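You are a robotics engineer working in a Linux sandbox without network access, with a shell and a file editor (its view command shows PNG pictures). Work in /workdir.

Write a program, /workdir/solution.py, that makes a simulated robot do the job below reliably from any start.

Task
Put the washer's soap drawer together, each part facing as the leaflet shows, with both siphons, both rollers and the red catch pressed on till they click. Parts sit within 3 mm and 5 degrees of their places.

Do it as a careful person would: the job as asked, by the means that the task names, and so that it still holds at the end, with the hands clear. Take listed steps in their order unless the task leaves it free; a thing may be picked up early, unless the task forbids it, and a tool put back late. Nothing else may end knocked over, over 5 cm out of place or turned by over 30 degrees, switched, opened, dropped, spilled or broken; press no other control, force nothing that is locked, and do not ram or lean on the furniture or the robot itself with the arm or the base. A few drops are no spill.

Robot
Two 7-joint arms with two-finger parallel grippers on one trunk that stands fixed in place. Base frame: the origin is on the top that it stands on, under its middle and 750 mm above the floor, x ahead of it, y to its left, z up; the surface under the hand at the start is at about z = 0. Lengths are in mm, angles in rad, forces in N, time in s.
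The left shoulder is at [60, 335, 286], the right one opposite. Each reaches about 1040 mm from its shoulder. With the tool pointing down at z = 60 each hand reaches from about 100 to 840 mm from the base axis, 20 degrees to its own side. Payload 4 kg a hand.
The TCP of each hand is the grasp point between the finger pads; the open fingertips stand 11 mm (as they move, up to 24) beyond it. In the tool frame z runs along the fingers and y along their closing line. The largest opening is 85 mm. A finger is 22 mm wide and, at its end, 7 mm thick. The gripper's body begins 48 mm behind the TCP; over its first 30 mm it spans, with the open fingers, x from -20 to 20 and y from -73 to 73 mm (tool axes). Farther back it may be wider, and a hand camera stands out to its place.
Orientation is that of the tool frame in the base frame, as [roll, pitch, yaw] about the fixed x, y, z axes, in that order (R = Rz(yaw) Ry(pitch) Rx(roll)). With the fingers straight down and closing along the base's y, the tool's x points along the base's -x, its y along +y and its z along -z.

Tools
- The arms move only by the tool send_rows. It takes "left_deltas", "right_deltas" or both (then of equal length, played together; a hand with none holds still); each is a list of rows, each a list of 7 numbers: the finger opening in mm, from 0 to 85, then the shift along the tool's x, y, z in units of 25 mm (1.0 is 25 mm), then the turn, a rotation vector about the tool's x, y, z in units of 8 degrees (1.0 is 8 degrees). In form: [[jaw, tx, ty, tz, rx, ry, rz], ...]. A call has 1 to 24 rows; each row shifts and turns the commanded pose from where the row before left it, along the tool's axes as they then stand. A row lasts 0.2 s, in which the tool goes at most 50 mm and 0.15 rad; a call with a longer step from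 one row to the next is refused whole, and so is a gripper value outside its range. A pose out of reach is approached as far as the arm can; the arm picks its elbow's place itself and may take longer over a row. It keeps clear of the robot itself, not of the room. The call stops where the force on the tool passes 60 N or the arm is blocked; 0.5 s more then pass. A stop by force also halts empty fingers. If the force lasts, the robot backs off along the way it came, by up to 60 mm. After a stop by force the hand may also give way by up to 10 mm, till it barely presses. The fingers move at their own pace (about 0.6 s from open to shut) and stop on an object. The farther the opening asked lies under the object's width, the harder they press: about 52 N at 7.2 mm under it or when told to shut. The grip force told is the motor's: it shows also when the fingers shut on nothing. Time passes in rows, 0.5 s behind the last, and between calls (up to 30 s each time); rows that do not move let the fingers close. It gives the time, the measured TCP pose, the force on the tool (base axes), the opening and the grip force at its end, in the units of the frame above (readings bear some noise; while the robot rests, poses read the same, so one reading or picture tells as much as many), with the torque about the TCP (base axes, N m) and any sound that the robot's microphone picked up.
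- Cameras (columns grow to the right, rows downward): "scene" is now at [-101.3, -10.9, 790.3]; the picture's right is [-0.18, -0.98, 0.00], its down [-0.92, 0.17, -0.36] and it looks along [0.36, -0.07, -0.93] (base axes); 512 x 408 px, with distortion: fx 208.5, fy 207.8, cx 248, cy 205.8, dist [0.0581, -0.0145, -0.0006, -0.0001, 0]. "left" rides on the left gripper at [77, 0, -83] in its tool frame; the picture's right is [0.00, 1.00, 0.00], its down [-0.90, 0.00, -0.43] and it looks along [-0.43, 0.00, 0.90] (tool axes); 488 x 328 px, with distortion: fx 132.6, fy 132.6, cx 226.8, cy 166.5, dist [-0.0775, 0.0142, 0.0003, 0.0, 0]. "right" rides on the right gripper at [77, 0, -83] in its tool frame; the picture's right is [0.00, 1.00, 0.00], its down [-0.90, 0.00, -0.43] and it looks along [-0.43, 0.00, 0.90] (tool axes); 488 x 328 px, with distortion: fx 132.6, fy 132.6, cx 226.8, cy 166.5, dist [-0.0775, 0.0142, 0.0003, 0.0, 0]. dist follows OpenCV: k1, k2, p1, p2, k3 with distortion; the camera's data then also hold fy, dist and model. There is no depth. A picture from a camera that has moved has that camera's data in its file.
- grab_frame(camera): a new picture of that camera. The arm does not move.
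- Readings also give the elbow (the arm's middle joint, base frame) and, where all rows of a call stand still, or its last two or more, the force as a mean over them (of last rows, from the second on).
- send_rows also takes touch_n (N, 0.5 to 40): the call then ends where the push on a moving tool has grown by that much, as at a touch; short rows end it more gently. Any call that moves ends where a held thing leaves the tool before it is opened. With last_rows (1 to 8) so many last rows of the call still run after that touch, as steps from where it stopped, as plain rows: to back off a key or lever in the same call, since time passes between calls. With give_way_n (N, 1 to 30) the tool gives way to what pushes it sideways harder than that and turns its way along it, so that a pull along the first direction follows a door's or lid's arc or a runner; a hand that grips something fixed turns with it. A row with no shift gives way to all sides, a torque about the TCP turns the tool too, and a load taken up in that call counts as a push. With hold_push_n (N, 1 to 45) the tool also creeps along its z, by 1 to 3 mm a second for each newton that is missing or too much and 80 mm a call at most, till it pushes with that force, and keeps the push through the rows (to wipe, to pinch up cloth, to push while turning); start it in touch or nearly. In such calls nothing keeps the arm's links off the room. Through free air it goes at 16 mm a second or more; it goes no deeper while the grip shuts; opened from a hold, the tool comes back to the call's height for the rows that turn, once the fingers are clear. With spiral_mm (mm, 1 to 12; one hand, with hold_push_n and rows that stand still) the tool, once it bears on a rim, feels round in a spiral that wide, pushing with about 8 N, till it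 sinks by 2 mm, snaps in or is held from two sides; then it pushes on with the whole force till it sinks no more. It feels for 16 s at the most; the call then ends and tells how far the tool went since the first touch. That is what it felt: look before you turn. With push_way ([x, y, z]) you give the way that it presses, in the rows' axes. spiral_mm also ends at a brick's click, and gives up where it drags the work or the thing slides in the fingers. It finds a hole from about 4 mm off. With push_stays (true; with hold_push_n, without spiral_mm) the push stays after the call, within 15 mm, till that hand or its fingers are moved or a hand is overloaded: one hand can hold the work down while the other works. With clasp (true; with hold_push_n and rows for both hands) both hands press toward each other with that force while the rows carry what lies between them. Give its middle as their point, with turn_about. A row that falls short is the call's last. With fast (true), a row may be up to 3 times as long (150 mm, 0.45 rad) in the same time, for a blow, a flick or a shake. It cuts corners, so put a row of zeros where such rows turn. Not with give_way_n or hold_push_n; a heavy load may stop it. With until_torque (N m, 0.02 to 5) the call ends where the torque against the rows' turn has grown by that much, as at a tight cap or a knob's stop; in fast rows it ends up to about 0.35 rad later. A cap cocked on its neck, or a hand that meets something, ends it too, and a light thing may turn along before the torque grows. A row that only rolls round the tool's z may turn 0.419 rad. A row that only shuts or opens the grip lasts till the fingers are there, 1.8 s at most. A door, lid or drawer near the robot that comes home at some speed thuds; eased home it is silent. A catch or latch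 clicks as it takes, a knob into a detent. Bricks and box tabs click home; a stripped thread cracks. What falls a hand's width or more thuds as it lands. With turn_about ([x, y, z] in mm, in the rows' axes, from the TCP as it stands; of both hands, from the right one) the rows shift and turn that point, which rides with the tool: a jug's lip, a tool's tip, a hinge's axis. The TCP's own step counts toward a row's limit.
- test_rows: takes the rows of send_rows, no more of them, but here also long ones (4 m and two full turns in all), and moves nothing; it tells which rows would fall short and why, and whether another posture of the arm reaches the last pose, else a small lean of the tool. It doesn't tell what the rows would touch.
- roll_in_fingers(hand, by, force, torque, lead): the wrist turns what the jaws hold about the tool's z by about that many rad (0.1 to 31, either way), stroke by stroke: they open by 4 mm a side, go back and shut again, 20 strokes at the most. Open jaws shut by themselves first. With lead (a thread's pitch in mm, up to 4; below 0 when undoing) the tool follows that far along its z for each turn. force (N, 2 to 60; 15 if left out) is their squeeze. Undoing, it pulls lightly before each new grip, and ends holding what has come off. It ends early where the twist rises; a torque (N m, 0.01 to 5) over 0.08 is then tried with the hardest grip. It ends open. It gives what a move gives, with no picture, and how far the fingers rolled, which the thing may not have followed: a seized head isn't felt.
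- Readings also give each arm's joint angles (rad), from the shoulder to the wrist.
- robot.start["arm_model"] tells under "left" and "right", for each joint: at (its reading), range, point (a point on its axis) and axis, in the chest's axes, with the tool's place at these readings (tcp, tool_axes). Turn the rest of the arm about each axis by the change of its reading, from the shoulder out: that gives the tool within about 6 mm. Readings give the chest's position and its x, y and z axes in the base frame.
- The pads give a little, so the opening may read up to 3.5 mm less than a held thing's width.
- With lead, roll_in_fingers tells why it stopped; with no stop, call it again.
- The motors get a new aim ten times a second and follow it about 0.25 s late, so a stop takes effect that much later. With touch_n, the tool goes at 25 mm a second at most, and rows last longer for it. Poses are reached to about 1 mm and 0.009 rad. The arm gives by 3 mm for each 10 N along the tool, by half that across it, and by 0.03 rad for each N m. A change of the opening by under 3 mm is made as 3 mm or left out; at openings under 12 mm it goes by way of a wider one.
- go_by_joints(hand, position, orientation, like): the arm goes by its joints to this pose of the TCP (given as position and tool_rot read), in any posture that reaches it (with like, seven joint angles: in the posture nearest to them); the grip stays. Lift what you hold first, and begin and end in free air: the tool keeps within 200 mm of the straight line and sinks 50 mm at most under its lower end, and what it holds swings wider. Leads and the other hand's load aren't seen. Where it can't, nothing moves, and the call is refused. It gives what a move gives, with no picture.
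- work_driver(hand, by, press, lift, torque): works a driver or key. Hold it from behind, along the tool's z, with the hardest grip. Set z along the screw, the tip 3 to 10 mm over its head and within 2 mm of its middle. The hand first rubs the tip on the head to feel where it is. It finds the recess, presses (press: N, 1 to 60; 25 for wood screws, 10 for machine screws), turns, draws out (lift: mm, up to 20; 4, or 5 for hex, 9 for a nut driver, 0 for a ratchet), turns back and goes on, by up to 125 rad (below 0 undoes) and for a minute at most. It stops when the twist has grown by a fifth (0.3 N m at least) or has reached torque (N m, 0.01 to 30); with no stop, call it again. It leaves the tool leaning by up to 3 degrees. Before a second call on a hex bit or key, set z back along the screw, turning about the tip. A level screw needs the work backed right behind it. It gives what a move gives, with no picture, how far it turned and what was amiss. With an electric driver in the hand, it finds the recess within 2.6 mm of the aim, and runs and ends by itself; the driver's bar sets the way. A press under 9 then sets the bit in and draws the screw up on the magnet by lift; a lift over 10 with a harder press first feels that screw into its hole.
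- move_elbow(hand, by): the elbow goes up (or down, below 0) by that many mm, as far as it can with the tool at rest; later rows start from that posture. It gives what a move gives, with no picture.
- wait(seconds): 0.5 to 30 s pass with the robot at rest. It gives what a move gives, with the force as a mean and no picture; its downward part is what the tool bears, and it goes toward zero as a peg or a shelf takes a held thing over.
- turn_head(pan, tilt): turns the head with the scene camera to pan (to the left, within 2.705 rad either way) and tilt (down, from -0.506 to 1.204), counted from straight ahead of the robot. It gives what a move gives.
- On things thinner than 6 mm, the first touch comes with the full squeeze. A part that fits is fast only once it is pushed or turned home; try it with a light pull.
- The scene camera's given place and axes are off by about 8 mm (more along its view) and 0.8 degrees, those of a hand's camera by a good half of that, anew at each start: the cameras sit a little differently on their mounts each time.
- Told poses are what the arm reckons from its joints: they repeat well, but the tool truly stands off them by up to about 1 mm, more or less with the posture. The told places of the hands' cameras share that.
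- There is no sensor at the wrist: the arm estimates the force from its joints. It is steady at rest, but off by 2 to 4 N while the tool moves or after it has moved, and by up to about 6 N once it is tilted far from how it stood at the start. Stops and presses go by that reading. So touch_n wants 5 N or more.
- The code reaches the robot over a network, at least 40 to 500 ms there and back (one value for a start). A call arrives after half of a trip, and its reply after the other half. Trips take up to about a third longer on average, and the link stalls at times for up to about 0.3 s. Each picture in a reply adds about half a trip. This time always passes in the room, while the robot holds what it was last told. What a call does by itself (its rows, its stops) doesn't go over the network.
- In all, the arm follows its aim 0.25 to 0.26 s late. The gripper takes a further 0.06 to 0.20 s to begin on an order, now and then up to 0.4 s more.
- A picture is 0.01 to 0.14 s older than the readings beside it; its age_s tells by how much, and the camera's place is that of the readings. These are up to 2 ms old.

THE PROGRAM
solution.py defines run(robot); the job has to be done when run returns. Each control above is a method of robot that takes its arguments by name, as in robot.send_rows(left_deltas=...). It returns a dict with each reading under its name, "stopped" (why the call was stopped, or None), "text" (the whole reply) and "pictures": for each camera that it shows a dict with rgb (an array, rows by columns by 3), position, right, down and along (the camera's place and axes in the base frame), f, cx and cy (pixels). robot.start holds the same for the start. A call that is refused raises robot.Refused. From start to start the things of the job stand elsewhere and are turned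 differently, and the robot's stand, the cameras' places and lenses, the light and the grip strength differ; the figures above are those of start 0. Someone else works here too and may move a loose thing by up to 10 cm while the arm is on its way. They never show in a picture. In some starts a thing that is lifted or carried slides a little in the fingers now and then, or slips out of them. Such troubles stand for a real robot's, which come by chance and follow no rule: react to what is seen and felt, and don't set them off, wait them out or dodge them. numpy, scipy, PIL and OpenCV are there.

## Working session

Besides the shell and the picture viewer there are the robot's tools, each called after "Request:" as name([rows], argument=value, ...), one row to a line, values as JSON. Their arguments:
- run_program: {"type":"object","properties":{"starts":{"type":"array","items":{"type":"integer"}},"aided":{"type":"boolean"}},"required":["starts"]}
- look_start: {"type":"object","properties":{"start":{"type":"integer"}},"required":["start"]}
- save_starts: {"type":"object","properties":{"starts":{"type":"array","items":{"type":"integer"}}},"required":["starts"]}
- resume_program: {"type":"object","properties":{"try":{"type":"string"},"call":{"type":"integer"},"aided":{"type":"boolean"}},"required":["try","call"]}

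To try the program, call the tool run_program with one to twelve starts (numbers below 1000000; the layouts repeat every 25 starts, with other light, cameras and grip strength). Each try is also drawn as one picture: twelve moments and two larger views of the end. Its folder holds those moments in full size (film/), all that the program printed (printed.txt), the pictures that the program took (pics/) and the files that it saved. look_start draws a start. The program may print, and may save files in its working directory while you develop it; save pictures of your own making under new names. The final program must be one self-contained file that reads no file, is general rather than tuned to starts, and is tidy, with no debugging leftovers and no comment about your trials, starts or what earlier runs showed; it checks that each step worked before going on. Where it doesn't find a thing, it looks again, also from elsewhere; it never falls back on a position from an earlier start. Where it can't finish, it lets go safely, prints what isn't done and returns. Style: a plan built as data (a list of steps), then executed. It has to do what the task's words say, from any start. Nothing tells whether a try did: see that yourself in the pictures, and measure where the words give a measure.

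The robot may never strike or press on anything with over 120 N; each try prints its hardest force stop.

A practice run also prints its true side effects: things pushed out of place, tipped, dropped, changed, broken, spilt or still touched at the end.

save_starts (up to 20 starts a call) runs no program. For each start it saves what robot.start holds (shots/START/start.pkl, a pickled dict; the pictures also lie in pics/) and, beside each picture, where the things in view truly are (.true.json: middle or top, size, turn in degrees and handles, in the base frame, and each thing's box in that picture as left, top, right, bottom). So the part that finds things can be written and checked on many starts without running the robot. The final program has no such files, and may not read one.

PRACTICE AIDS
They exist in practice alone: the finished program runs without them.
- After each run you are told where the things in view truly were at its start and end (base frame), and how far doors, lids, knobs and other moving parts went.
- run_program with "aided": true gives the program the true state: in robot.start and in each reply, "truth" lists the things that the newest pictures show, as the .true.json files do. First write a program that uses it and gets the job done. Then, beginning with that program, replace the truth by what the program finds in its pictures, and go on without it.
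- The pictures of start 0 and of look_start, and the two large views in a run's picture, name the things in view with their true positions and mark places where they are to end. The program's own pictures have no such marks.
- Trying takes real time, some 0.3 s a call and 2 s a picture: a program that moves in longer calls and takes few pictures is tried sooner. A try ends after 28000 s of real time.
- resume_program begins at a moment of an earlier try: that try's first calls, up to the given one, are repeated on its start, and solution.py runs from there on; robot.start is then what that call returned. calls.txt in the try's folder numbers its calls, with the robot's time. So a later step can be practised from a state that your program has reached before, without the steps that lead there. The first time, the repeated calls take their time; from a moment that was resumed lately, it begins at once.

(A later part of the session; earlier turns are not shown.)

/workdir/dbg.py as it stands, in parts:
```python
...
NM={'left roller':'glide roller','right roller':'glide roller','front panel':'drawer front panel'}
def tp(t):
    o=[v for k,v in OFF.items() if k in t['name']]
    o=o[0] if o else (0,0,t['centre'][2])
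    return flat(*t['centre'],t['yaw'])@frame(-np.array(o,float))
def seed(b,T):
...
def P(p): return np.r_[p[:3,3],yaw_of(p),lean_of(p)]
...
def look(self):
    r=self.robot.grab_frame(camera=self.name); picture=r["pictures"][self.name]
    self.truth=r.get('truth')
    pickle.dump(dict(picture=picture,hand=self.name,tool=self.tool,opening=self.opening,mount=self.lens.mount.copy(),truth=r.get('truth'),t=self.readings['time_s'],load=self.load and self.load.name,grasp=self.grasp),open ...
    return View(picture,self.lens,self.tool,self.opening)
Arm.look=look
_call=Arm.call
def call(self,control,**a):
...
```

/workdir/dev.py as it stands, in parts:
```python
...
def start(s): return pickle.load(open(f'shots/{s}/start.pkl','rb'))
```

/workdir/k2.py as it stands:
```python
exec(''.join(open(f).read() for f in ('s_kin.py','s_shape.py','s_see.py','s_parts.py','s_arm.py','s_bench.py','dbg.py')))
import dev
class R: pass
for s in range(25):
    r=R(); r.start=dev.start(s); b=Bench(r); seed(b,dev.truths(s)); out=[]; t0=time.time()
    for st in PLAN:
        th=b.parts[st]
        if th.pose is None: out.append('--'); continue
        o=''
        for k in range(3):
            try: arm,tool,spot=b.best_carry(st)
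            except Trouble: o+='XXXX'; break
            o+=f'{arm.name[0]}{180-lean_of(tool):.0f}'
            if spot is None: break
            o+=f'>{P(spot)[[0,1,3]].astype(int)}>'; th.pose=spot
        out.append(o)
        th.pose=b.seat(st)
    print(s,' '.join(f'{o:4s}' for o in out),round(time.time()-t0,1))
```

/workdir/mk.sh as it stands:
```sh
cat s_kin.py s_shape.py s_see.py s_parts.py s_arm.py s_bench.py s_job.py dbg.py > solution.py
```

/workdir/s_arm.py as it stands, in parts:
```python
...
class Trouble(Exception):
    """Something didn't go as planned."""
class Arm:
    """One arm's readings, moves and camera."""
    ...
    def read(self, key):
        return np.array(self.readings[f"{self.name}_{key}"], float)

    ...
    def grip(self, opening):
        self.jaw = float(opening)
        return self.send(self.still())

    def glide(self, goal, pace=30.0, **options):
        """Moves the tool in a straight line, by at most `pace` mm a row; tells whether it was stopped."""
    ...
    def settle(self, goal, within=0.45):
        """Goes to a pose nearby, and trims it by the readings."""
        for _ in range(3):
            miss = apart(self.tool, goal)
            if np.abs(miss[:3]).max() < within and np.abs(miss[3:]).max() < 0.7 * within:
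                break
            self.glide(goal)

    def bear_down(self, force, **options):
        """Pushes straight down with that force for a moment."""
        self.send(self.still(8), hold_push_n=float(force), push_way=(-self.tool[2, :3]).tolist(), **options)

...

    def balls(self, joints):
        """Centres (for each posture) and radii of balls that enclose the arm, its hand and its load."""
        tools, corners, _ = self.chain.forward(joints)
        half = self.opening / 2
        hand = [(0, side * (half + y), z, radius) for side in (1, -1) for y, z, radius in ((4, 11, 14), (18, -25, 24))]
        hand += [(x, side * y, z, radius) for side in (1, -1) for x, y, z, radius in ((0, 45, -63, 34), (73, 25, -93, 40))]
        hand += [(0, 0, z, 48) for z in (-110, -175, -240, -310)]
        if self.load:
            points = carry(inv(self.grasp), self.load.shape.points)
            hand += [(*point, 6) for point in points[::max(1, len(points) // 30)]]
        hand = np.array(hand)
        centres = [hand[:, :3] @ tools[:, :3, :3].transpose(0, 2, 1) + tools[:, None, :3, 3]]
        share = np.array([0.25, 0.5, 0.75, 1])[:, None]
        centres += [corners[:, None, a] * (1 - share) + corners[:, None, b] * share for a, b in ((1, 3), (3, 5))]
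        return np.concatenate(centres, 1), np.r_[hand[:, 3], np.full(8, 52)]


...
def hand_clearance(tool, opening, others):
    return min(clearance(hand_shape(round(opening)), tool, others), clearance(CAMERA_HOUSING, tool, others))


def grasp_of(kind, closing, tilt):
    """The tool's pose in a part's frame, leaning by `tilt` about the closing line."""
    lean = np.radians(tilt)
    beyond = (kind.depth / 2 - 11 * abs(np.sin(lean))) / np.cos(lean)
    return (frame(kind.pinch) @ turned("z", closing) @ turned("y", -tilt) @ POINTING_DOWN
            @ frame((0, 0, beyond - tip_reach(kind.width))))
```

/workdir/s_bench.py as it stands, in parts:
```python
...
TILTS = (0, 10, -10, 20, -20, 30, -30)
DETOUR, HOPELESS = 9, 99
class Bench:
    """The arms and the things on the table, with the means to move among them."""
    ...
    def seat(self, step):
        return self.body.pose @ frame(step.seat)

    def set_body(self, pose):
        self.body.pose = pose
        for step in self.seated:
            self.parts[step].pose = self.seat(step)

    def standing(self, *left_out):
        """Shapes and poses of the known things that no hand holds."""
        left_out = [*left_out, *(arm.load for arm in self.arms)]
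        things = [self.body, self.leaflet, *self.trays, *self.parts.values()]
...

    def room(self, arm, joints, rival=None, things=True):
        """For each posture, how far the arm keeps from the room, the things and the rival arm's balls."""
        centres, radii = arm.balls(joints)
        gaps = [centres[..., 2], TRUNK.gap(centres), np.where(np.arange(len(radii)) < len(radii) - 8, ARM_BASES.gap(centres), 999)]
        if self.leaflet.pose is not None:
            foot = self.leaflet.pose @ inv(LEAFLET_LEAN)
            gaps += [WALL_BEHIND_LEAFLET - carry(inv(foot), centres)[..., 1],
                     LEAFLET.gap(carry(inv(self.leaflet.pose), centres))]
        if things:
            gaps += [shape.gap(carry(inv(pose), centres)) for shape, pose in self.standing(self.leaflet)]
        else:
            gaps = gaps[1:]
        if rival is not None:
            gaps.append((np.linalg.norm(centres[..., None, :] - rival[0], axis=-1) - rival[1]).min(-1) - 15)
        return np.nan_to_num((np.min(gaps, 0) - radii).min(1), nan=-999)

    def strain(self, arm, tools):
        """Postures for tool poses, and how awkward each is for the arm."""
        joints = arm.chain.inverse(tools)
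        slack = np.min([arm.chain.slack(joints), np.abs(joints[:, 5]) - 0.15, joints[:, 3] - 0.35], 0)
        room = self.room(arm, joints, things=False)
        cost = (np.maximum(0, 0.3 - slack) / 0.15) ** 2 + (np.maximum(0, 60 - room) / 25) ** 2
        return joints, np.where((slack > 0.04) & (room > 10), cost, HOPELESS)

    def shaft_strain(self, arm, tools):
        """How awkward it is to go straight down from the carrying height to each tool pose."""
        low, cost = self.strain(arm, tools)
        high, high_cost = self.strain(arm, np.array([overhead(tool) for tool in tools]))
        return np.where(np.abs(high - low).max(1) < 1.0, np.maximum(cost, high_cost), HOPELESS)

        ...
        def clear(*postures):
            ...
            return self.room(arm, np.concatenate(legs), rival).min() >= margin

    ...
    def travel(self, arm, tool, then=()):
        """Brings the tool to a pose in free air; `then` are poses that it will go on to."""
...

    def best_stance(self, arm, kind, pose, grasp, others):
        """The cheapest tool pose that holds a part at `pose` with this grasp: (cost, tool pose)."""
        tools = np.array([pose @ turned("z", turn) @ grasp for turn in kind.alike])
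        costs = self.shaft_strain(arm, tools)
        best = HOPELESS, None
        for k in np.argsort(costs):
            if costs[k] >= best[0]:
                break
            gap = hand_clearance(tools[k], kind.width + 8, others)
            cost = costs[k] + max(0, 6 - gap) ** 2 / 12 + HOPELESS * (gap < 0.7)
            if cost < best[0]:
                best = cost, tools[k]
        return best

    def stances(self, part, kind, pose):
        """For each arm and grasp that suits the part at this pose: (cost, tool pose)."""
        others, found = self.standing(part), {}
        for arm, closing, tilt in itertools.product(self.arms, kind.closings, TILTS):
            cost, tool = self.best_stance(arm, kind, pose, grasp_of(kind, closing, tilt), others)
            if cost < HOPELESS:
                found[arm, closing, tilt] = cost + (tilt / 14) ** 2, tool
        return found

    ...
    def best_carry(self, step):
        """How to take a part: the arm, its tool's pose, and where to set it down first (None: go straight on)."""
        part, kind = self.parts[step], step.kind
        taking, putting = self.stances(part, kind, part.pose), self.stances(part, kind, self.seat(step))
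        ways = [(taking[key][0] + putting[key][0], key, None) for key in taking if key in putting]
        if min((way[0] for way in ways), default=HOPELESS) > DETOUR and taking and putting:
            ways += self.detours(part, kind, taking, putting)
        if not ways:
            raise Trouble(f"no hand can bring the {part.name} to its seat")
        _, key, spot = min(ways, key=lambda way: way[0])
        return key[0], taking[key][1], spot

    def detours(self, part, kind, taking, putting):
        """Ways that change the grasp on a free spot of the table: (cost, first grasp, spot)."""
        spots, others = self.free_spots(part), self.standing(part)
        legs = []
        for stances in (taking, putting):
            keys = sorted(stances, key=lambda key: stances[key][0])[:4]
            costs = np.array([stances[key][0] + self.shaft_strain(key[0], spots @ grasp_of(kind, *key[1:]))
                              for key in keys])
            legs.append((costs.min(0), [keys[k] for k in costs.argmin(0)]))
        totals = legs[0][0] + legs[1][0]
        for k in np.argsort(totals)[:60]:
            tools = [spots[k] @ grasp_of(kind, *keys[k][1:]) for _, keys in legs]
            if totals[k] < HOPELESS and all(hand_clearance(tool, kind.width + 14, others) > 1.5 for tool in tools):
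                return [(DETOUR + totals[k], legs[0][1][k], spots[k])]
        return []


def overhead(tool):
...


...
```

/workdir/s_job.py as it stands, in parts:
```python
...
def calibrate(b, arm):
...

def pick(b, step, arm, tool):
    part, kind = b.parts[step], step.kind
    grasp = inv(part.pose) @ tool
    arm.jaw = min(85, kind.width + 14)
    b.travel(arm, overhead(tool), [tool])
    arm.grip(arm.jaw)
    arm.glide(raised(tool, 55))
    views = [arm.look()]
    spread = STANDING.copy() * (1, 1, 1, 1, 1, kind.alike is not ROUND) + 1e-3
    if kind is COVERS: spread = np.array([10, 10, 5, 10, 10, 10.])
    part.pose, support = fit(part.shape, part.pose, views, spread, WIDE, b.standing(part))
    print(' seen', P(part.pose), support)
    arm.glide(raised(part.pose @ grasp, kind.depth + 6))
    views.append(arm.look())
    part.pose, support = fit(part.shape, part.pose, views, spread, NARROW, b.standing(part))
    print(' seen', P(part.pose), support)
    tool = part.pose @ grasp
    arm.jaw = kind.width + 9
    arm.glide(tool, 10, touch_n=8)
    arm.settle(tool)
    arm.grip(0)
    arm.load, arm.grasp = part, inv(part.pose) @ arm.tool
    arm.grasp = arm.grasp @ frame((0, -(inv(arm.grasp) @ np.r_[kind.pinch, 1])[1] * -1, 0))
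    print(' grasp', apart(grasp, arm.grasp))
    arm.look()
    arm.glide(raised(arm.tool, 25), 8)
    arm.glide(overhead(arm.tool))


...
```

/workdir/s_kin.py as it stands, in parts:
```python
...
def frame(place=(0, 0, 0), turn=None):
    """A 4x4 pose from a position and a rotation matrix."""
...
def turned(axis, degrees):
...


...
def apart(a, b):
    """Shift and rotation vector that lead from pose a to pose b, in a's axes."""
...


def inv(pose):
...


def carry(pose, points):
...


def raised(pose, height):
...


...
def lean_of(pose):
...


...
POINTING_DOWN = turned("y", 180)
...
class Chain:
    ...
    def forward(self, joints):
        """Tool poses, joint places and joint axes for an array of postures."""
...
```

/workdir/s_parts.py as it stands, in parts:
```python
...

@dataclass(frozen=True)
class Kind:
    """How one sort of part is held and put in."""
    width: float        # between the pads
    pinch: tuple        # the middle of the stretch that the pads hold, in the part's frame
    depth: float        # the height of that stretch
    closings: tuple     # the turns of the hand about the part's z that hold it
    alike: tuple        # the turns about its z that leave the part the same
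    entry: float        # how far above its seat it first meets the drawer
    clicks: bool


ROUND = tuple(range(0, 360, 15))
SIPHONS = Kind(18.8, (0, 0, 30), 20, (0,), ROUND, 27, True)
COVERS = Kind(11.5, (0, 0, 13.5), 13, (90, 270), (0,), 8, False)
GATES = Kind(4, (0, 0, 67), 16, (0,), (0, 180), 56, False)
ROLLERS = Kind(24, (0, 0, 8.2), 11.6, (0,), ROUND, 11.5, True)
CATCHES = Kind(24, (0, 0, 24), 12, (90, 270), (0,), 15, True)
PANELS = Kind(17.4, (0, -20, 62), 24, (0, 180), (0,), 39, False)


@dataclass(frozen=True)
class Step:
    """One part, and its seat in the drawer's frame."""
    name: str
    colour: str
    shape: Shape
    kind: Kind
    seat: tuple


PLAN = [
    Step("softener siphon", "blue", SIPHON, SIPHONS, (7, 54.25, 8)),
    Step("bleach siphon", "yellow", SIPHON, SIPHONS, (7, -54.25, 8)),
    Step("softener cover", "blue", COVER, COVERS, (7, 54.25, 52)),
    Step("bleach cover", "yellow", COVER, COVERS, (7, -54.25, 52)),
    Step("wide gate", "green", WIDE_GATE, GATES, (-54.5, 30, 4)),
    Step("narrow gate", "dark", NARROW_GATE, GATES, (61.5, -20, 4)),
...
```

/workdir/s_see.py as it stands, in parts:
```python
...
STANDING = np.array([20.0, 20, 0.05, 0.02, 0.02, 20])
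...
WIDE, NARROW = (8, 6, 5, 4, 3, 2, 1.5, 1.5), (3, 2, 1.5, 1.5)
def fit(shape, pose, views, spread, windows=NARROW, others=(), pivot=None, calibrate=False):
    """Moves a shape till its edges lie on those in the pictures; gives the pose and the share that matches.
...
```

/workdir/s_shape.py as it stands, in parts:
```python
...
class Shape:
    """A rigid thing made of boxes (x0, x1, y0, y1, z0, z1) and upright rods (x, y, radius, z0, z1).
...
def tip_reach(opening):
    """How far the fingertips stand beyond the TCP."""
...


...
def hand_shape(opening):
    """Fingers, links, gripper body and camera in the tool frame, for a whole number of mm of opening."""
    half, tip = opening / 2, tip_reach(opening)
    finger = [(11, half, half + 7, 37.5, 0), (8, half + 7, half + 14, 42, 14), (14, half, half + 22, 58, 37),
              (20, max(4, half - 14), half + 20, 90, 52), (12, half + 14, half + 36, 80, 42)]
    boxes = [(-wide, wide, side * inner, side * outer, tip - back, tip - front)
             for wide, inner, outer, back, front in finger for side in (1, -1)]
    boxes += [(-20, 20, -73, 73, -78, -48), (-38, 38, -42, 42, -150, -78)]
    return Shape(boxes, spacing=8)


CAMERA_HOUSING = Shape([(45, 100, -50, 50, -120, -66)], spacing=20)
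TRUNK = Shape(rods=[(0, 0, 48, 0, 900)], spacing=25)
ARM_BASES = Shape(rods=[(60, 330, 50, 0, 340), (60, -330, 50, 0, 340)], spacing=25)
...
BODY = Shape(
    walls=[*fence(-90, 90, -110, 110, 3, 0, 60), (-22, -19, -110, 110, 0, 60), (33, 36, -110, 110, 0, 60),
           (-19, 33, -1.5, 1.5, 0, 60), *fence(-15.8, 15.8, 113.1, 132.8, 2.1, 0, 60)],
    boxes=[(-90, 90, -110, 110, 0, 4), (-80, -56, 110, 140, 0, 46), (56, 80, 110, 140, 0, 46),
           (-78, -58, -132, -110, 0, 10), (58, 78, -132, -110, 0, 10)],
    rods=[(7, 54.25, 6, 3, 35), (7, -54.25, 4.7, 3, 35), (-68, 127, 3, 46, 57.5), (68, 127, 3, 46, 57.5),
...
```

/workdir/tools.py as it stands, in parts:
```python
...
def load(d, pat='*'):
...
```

View /workdir/v/a.png

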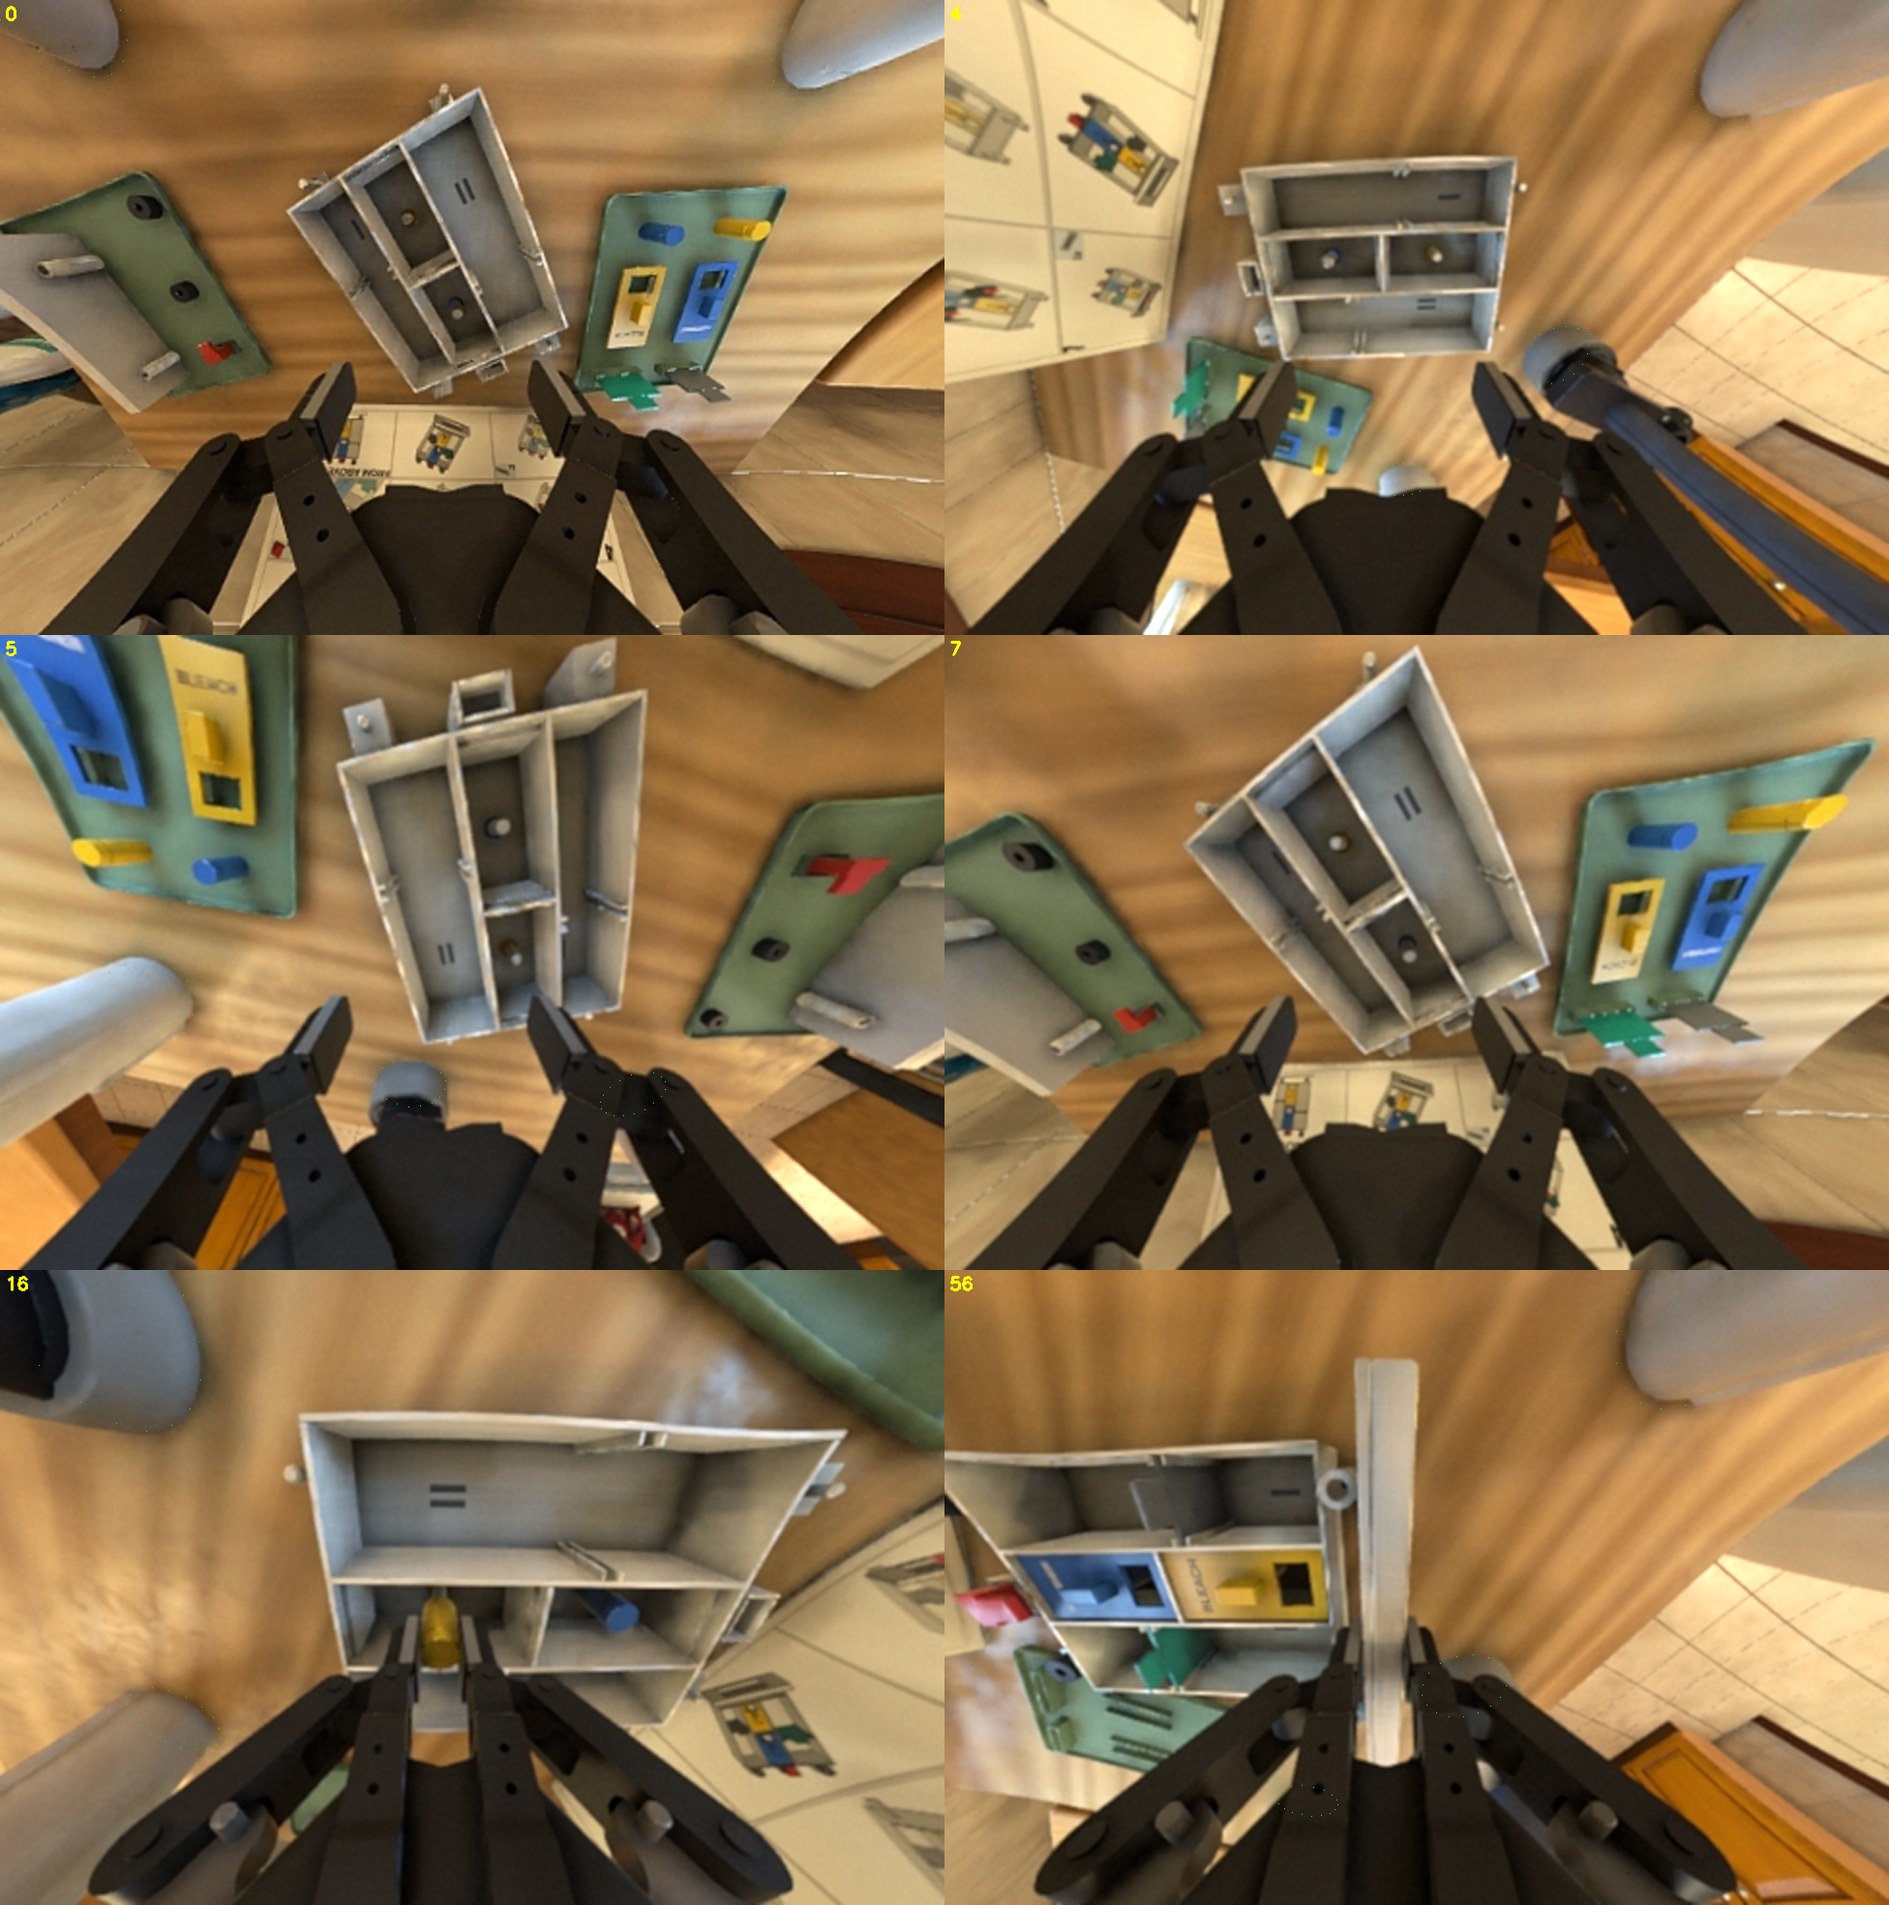

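```bash
cd /workdir && python - <<'E'
s=open('s_shape.py').read()
s=s.replace("TRUNK = Shape(rods=[(0, 0, 48, 0, 900)], spacing=25)","TRUNK = Shape(rods=[(0, 0, 48, 0, 60), (0, 0, 42, 60, 900)], spacing=25)")
s=s.replace("boxes += [(-20, 20, -73, 73, -78, -48), (-38","boxes += [(-20, 20, -64 - opening / 9, 64 + opening / 9, -78, -48), (-38")
open('s_shape.py','w').write(s)

s=open('s_parts.py').read()
a=s.index("@dataclass(frozen=True)\nclass Kind"); b=s.index("@dataclass(frozen=True)\nclass Step")
s=s[:a]+'''@dataclass(frozen=True)
class Hold:
    """Where the pads take a part, in the part's frame."""
    width: float
    pinch: tuple        # the middle of the stretch between the pads
    depth: float        # the height of that stretch
    closing: float      # the closing line's turn from the part's y
    cost: float = 0

    def grasp(self, tilt):
        """The tool's pose on the part, leaning by `tilt` about the closing line."""
        lean = np.radians(tilt)
        beyond = (self.depth / 2 - 11 * abs(np.sin(lean))) / np.cos(lean)
        return (frame(self.pinch) @ turned("z", self.closing) @ turned("y", -tilt) @ POINTING_DOWN
                @ frame((0, 0, beyond - tip_reach(self.width))))


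@dataclass(frozen=True)
class Kind:
    """How one sort of part is held and put in."""
    holds: tuple
    alike: tuple        # the turns about its z that leave the part the same
    entry: float        # how far above its seat it first meets the drawer
    clicks: bool


ROUND = tuple(range(0, 360, 15))
SIPHONS = Kind((Hold(18.8, (0, 0, 30), 20, 0),), ROUND, 27, True)
COVERS = Kind(tuple(Hold(11.7, (0, 0, 13.5), 13, turn) for turn in (90, 270)), (0,), 8, False)
GATES = Kind((Hold(4, (0, 0, 67), 16, 0),), (0, 180), 56, False)
ROLLERS = Kind((Hold(24, (0, 0, 8.2), 11.6, 0),), ROUND, 11.5, True)
CATCHES = Kind(tuple(Hold(24, (0, 0, 24), 12, turn) for turn in (90, 270)), (0,), 15, True)
PANELS = Kind(tuple(Hold(17.8, (x, -20, 62), 24, turn, abs(x) / 10) for x in (0, -42, 42) for turn in (0, 180)),
              (0,), 39, False)


'''+s[b:]
open('s_parts.py','w').write(s)

s=open('s_arm.py').read()
s=s[:s.index("\n\ndef grasp_of")]
a=s.index("    def balls(self"); b=s.index("        if self.load:")
s=s[:a]+'''    def balls(self, joints, opening=None):
        """Centres (for each posture) and radii of balls that enclose the arm, its hand and its load."""
        tools, corners, _ = self.chain.forward(joints)
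        half = (self.opening if opening is None else opening) / 2
        pairs = [(0, half + 2, 11, 13), (0, half + 12, -22, 22), (0, 41 + half / 4, -62, 25), (73, 25, -93, 38)]
        hand = [(x, side * y, z, radius) for side in (1, -1) for x, y, z, radius in pairs]
        hand += [(0, 0, z, 46) for z in (-110, -175, -240, -310)]
'''+s[b:]
open('s_arm.py','w').write(s)

s=open('s_bench.py').read()
s=s.replace("def room(self, arm, joints, rival=None, things=True):","def room(self, arm, joints, rival=None, things=True, opening=None):").replace("centres, radii = arm.balls(joints)\n        gaps = [","centres, radii = arm.balls(joints, opening)\n        gaps = [")
s=s.replace("def strain(self, arm, tools):","def strain(self, arm, tools, opening=None):").replace("room = self.room(arm, joints, things=False)","room = self.room(arm, joints, things=False, opening=opening)")
s=s.replace("(np.maximum(0, 60 - room) / 25) ** 2","(np.maximum(0, 50 - room) / 18) ** 2").replace("(room > 10)","(room > 3)")
s=s.replace("def shaft_strain(self, arm, tools):","def shaft_strain(self, arm, tools, opening):").replace("self.strain(arm, tools)\n        high","self.strain(arm, tools, opening)\n        high").replace("for tool in tools]))\n        return np.where(np.abs(high","for tool in tools]), opening)\n        return np.where(np.abs(high")
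s=s.replace("def best_stance(self, arm, kind, pose, grasp, others):","def best_stance(self, arm, kind, pose, grasp, width, others):").replace("costs = self.shaft_strain(arm, tools)","costs = self.shaft_strain(arm, tools, width + 8)").replace("hand_clearance(tools[k], kind.width + 8, others)","hand_clearance(tools[k], width + 8, others)")
s=s.replace("""        for arm, closing, tilt in itertools.product(self.arms, kind.closings, TILTS):
            cost, tool = self.best_stance(arm, kind, pose, grasp_of(kind, closing, tilt), others)
            if cost < HOPELESS:
                found[arm, closing, tilt] = cost + (tilt / 14) ** 2, tool""","""        for arm, hold, tilt in itertools.product(self.arms, kind.holds, TILTS):
            cost, tool = self.best_stance(arm, kind, pose, hold.grasp(tilt), hold.width, others)
            if cost < HOPELESS:
                found[arm, hold, tilt] = cost + hold.cost / 2 + (tilt / 14) ** 2, tool""")
s=s.replace("return key[0], taking[key][1], spot","return key[0], key[1], taking[key][1], spot")
s=s.replace("""            costs = np.array([stances[key][0] + self.shaft_strain(key[0], spots @ grasp_of(kind, *key[1:]))
                              for key in keys])""","""            costs = np.array([stances[arm, hold, tilt][0] + self.shaft_strain(arm, spots @ hold.grasp(tilt), hold.width + 8)
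                              for arm, hold, tilt in keys])""")
s=s.replace("""            tools = [spots[k] @ grasp_of(kind, *keys[k][1:]) for _, keys in legs]
            if totals[k] < HOPELESS and all(hand_clearance(tool, kind.width + 14, others) > 1.5 for tool in tools):""","""            if totals[k] < HOPELESS and all(hand_clearance(spots[k] @ hold.grasp(tilt), hold.width + 14, others) > 1.5
                                            for _, hold, tilt in (keys[k] for _, keys in legs)):""")
open('s_bench.py','w').write(s)
E
sed -i 's/arm,tool,spot=/arm,hold,tool,spot=/; s/o+=f.{arm.name\[0\]}{180-lean_of(tool):.0f}./o+=f"{arm.name[0]}{180-lean_of(tool):.0f}"+"*"*(hold.cost>0)/' k2.py; python k2.py
```

```text
0 r0   r10  r0   r10  l0   l0   r10  r10  r0   r0   7.5
1 r10  r0   r0   r0   l0   l0   r10  l10  r0   r0   7.4
2 l0   r0   l0   l30>[240 240  89]>r0 l0   l0   r10  r20  r0   r0   7.8
3 r0   r0   l10  r0   l0   l0   r10  l10  r0   r0   7.4
4 r0   r10  r0   r10  l0   l0   r10  l10  r0   r10>[275  -5 180]>l10 9.7
5 r0   r0   r0   r0   l0   l0   r10  r10  r0   r0   7.1
6 r0   r10  r10  l0   l0   l0   r20  l10  r0   r10  7.4
7 r0   r0   r0   r0   l0   l0   r20  r10  r0   r0   7.2
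8 r0   r10  l10  r0   l0   l0   l0   l0   r0   r10>[205  65   0]>r0 9.0
9 r0   r0   r0   r0   l0   l0   r10  r10  r0   r0   7.7
10 r0   r0   l10  r0   l0   l0   l20  r10  r0   r0   7.4
11 r0   r0   l0   l0   l0   l0   r10  l10  r0   r0   8.0
12 r10  r10  l10  r0   r0   l0   l10  l10  r0   r0*  6.7
13 l0   --   r10  r0   r0   r0   r0   r0   r0   r10  6.7
14 r10  r0   r10  r0   l0   l0   l20  l10  r0>[345  65 180]>l0 r10  7.5
15 r0   r10  r0   l0   l0   l0   r30  r10  r0   r10  7.3
16 r0   r0   r10  r0   l0   l0   l0   l10  r0   r0   7.3
17 l10  r0   r0   r0   l0   l0   l10  l10  r0   r0   6.9
18 r0   r10  r10  r0   l0   l0   l0   l0   r0   r0*  7.0
19 r0   r10  r0   r0   l0   l0   r10  l10  r10  r10  6.7
20 r0   r10  l0   r0   l0   l0   r10  r10  r0   r0   7.4
21 l10  l10  l0   l0   l0   l0   r10  r0   r0   l0   7.6
22 r10  r0   r10  r0   l0   l0   l10  l20  r0   r0   6.6
23 l10  l10  l0   l10  l0   l0   l0   r0   l0   r0   7.3
24 r0   r10  r0   l0   l0   l0   l20  l10  r0   r0   6.2
```

```bash
cd /workdir && python - <<'E'
s=open('dbg.py').read()
a=s.index("_call=Arm.call")
s=s[:a]+'''_call=Arm.call; _last={}; _inhand={}
def watch(self,r):
    if 'truth' not in r: return
    self.truth=r['truth']
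    for t in r['truth']:
        if 'centre' not in t or 'tilt' not in t: continue
        c=np.array(t['centre']); n=t['name']
        if n=='glide roller':
            ks=[k for k in _last if k.startswith(n)]
            k=min(ks,key=lambda k:np.linalg.norm(_last[k][0]-c)) if ks else None
            if self.load and 'roller' in self.load.name and np.linalg.norm(c-self.tool[:3,3])<35: n='held roller'
            else: n=k if k and (len(ks)>1 or np.linalg.norm(_last[k][0]-c)<20) else n+str(len(ks))
        if self.load and (n==NM.get(self.load.name,self.load.name) or n=='held roller'):
            rel=carry(inv(self.tool),c); old=_inhand.get(self.load.name)
            if old is None or np.abs(rel-old[0]).max()>1.9 or abs(t['tilt']-old[1])>2:
                print(f"   ~~[{r.get('time_s')}] in hand {n} {rel} tilt {t['tilt']} at {c}"); _inhand[self.load.name]=(rel,t['tilt'])
        elif n in _last and (np.abs(_last[n][0]-c).max()>3.5 or abs(t['tilt']-_last[n][1]['tilt'])>3):
            print(f"   ~~[{r.get('time_s')}] MOVED {n} {_last[n][0]} {_last[n][1]['yaw']} -> {c} {t['yaw']} tilt {t['tilt']}; tool {self.tool[:3,3]}")
        if n!='held roller': _last[n]=(c,t)
def call(self,control,**a):
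    r=_call(self,control,**a)
    ex=[l[:110] for l in r['text'].split('\\n') if l and not l.startswith(('left_','right_','chest','head p','time','right joints','left joints','stops so'))]
    ex=[l.replace('the force on the tool changed by as much as was asked','TOUCH').split(';')[0] for l in ex]
    opt={k:v for k,v in a.items() if 'deltas' not in k and k not in('hand','position','orientation','like','push_way')}
    if LOUD or ex: print(f"   [{r['time_s']:.0f}] {self.name[0]} {'J' if 'like' in a else ''} {opt or ''} at {self.read('position')} F {self.read('contact_force')} w {self.opening} g {self.read('grip_force')} {ex or ''}")
    watch(self,r)
    return r
Arm.call=call
LOUD=True
'''
s=s.replace("    self.truth=r.get('truth')\n","    watch(self,r)\n")
open('dbg.py','w').write(s)
s=open('s_job.py').read()
s=s[:s.index("def pick(")]+'''def retruth(b, arm, thing):
    tr = [t for t in arm.truth if t['name'] == NM.get(thing.name, thing.name.replace('drawer body', 'soap drawer body')) and 'yaw' in t]
    tr.sort(key=lambda t: np.linalg.norm(np.array(t['centre']) - thing.pose[:3, 3]) + 500 * ('roller' in t['name'] and t['centre'][2] > 45))
    if not tr: raise Trouble('not in view')
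    if tr[0]['tilt'] > 30: raise Trouble('fallen')
    p = tp(tr[0])
    return p, np.linalg.norm(p[:3, 3] - thing.pose[:3, 3])


def pick(b, step):
    part, kind = b.parts[step], step.kind
    for _ in range(3):
        arm, hold, tool, spot = b.best_carry(step)
        grasp = inv(part.pose) @ tool
        print(step.name, arm.name, round(180 - lean_of(tool)), hold, spot is not None)
        b.travel(arm, overhead(tool), [tool])
        arm.jaw = min(85, hold.width + 14)
        arm.glide(raised(tool, max(40, 112 - tool[2, 3])))
        views = [arm.look()]
        p, d = retruth(b, arm, part)
        if d < 8: break
        print(' RETRUTH', d); part.pose = p
        arm.glide(overhead(arm.tool))
    spread = STANDING.copy() * (1, 1, 1, 1, 1, kind.alike is not ROUND) + 1e-3
    if kind is COVERS: spread = np.array([10, 10, 5, 10, 10, 10.])
    part.pose, support = fit(part.shape, part.pose, views, spread, WIDE + WIDE[2:], b.standing(part))
    print(' seen', P(part.pose), support)
    arm.glide(raised(part.pose @ grasp, hold.depth + 6))
    views.append(arm.look())
    part.pose, support = fit(part.shape, part.pose, views, spread, NARROW, b.standing(part))
    print(' seen', P(part.pose), support)
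    tool = part.pose @ grasp
    arm.jaw = hold.width + 9
    arm.glide(tool, 10, touch_n=8)
    arm.settle(tool, 0.7)
    arm.grip(0)
    grasp = inv(part.pose) @ arm.tool
    arm.load, arm.grasp = part, grasp @ frame((0, carry(inv(grasp), np.array(hold.pinch))[1], 0))
    _inhand.clear()
    arm.glide(raised(arm.tool, 25), 8)
    arm.glide(overhead(arm.tool))
    if abs(arm.opening - hold.width) > 2.5: raise Trouble('lost')
    return arm, hold, spot


def set_down(b, step, arm, hold, spot):
    tool = spot @ arm.grasp
    b.travel(arm, overhead(tool), [tool])
    arm.glide(raised(tool, 15))
    arm.glide(raised(tool, -3), 5, touch_n=6)
    arm.grip(hold.width + 12)
    b.parts[step].pose, arm.load = spot, None
    arm.glide(overhead(arm.tool))


def place(b, step, arm, hold):
    part, kind = b.parts[step], step.kind
    for _ in range(3):
        cost, tool = b.best_stance(arm, kind, b.seat(step), arm.grasp, hold.width, b.standing())
        relative = inv(b.body.pose) @ tool
        b.travel(arm, overhead(tool), [tool])
        arm.glide(raised(tool, kind.entry + 8))
        view = arm.look()
        if abs(arm.opening - hold.width) > 2.5: raise Trouble('lost')
        p, d = retruth(b, arm, b.body)
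        if d < 6: break
        print(' RETRUTH body', d); b.set_body(p)
        arm.glide(overhead(arm.tool))
    held = arm.tool @ inv(arm.grasp)
    pose, support = fit(BODY, b.body.pose, [view], STANDING, WIDE[2:], [*b.standing(b.body), (part.shape, held)])
    print(' body', P(pose), support, apart(b.body.pose, pose))
    b.set_body(pose)
    pose, support = fit(part.shape, held, [view], np.array([2, 2, .01, .01, .01, .01]), NARROW, b.standing(), pivot=arm.tool)
    print(' held', support, apart(arm.tool, pose @ arm.grasp))
    tool = b.body.pose @ relative
    arm.settle(raised(tool, kind.entry + 3))
    print(' miss', apart(raised(tool, kind.entry + 3), arm.tool))
    arm.sounds.clear()
    arm.glide(raised(tool, -3), 5, touch_n=7)
    print(' height', arm.tool[2, 3] - tool[2, 3])
    if arm.tool[2, 3] - tool[2, 3] > 2.8:
        arm.bear_down(10, spiral_mm=2.5)
        print(' height after spiral', arm.tool[2, 3] - tool[2, 3])
    if kind.clicks:
        arm.bear_down(min(40, 0.8 * arm.read('grip_force')))
        print(' height after press', arm.tool[2, 3] - tool[2, 3])
    arm.grip(hold.width + 8)
    arm.load = None
    part.pose = b.seat(step)
    b.seated.append(step)
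    arm.glide(raised(arm.tool, 30), 10)
    if kind.clicks and not arm.sounds:
        top = part.pose @ frame((0, 0, part.shape.points[:, 2].max()))
        edge = np.array([11 * np.clip(-arm.tool[2, 0] / 0.08, -1, 1), 0, tip_reach(0)])
        tool = frame(top[:3, 3] - arm.tool[:3, :3] @ edge, arm.tool[:3, :3])
        arm.grip(0)
        arm.glide(raised(tool, 6))
        arm.glide(raised(tool, -3), 5, touch_n=7)
        print(' tips height', arm.tool[2, 3] - tool[2, 3])
        arm.bear_down(45)
        print(' tips height', arm.tool[2, 3] - tool[2, 3], arm.sounds)
        arm.glide(raised(arm.tool, 30), 10)
    tr = [t for t in arm.truth or [] if t['name'] == NM.get(step.name, step.name) and 'yaw' in t]
    print(' RESULT', step.name, arm.sounds, [(apart(b.seat(step), tp(t)), t['foot_top_z']) for t in tr])
    arm.glide(overhead(arm.tool))


def run(robot):
    b = Bench(robot)
    seed(b, robot.start['truth'])
    for arm in b.arms:
        calibrate(b, arm)
    for step in PLAN:
        try:
            for _ in range(3):
                arm, hold, spot = pick(b, step)
                if spot is None:
                    place(b, step, arm, hold)
                    break
                set_down(b, step, arm, hold, spot)
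        except (Trouble, TypeError, AttributeError) as e:
            print('TROUBLE', step.name, repr(e))
            for arm in b.arms:
                if arm.load:
                    arm.look(); arm.grip(40); arm.load = None
                arm.glide(overhead(arm.tool))
'''
open('s_job.py','w').write(s)
E
sh mk.sh; python -c "import solution"
```

```text
(no output)
```

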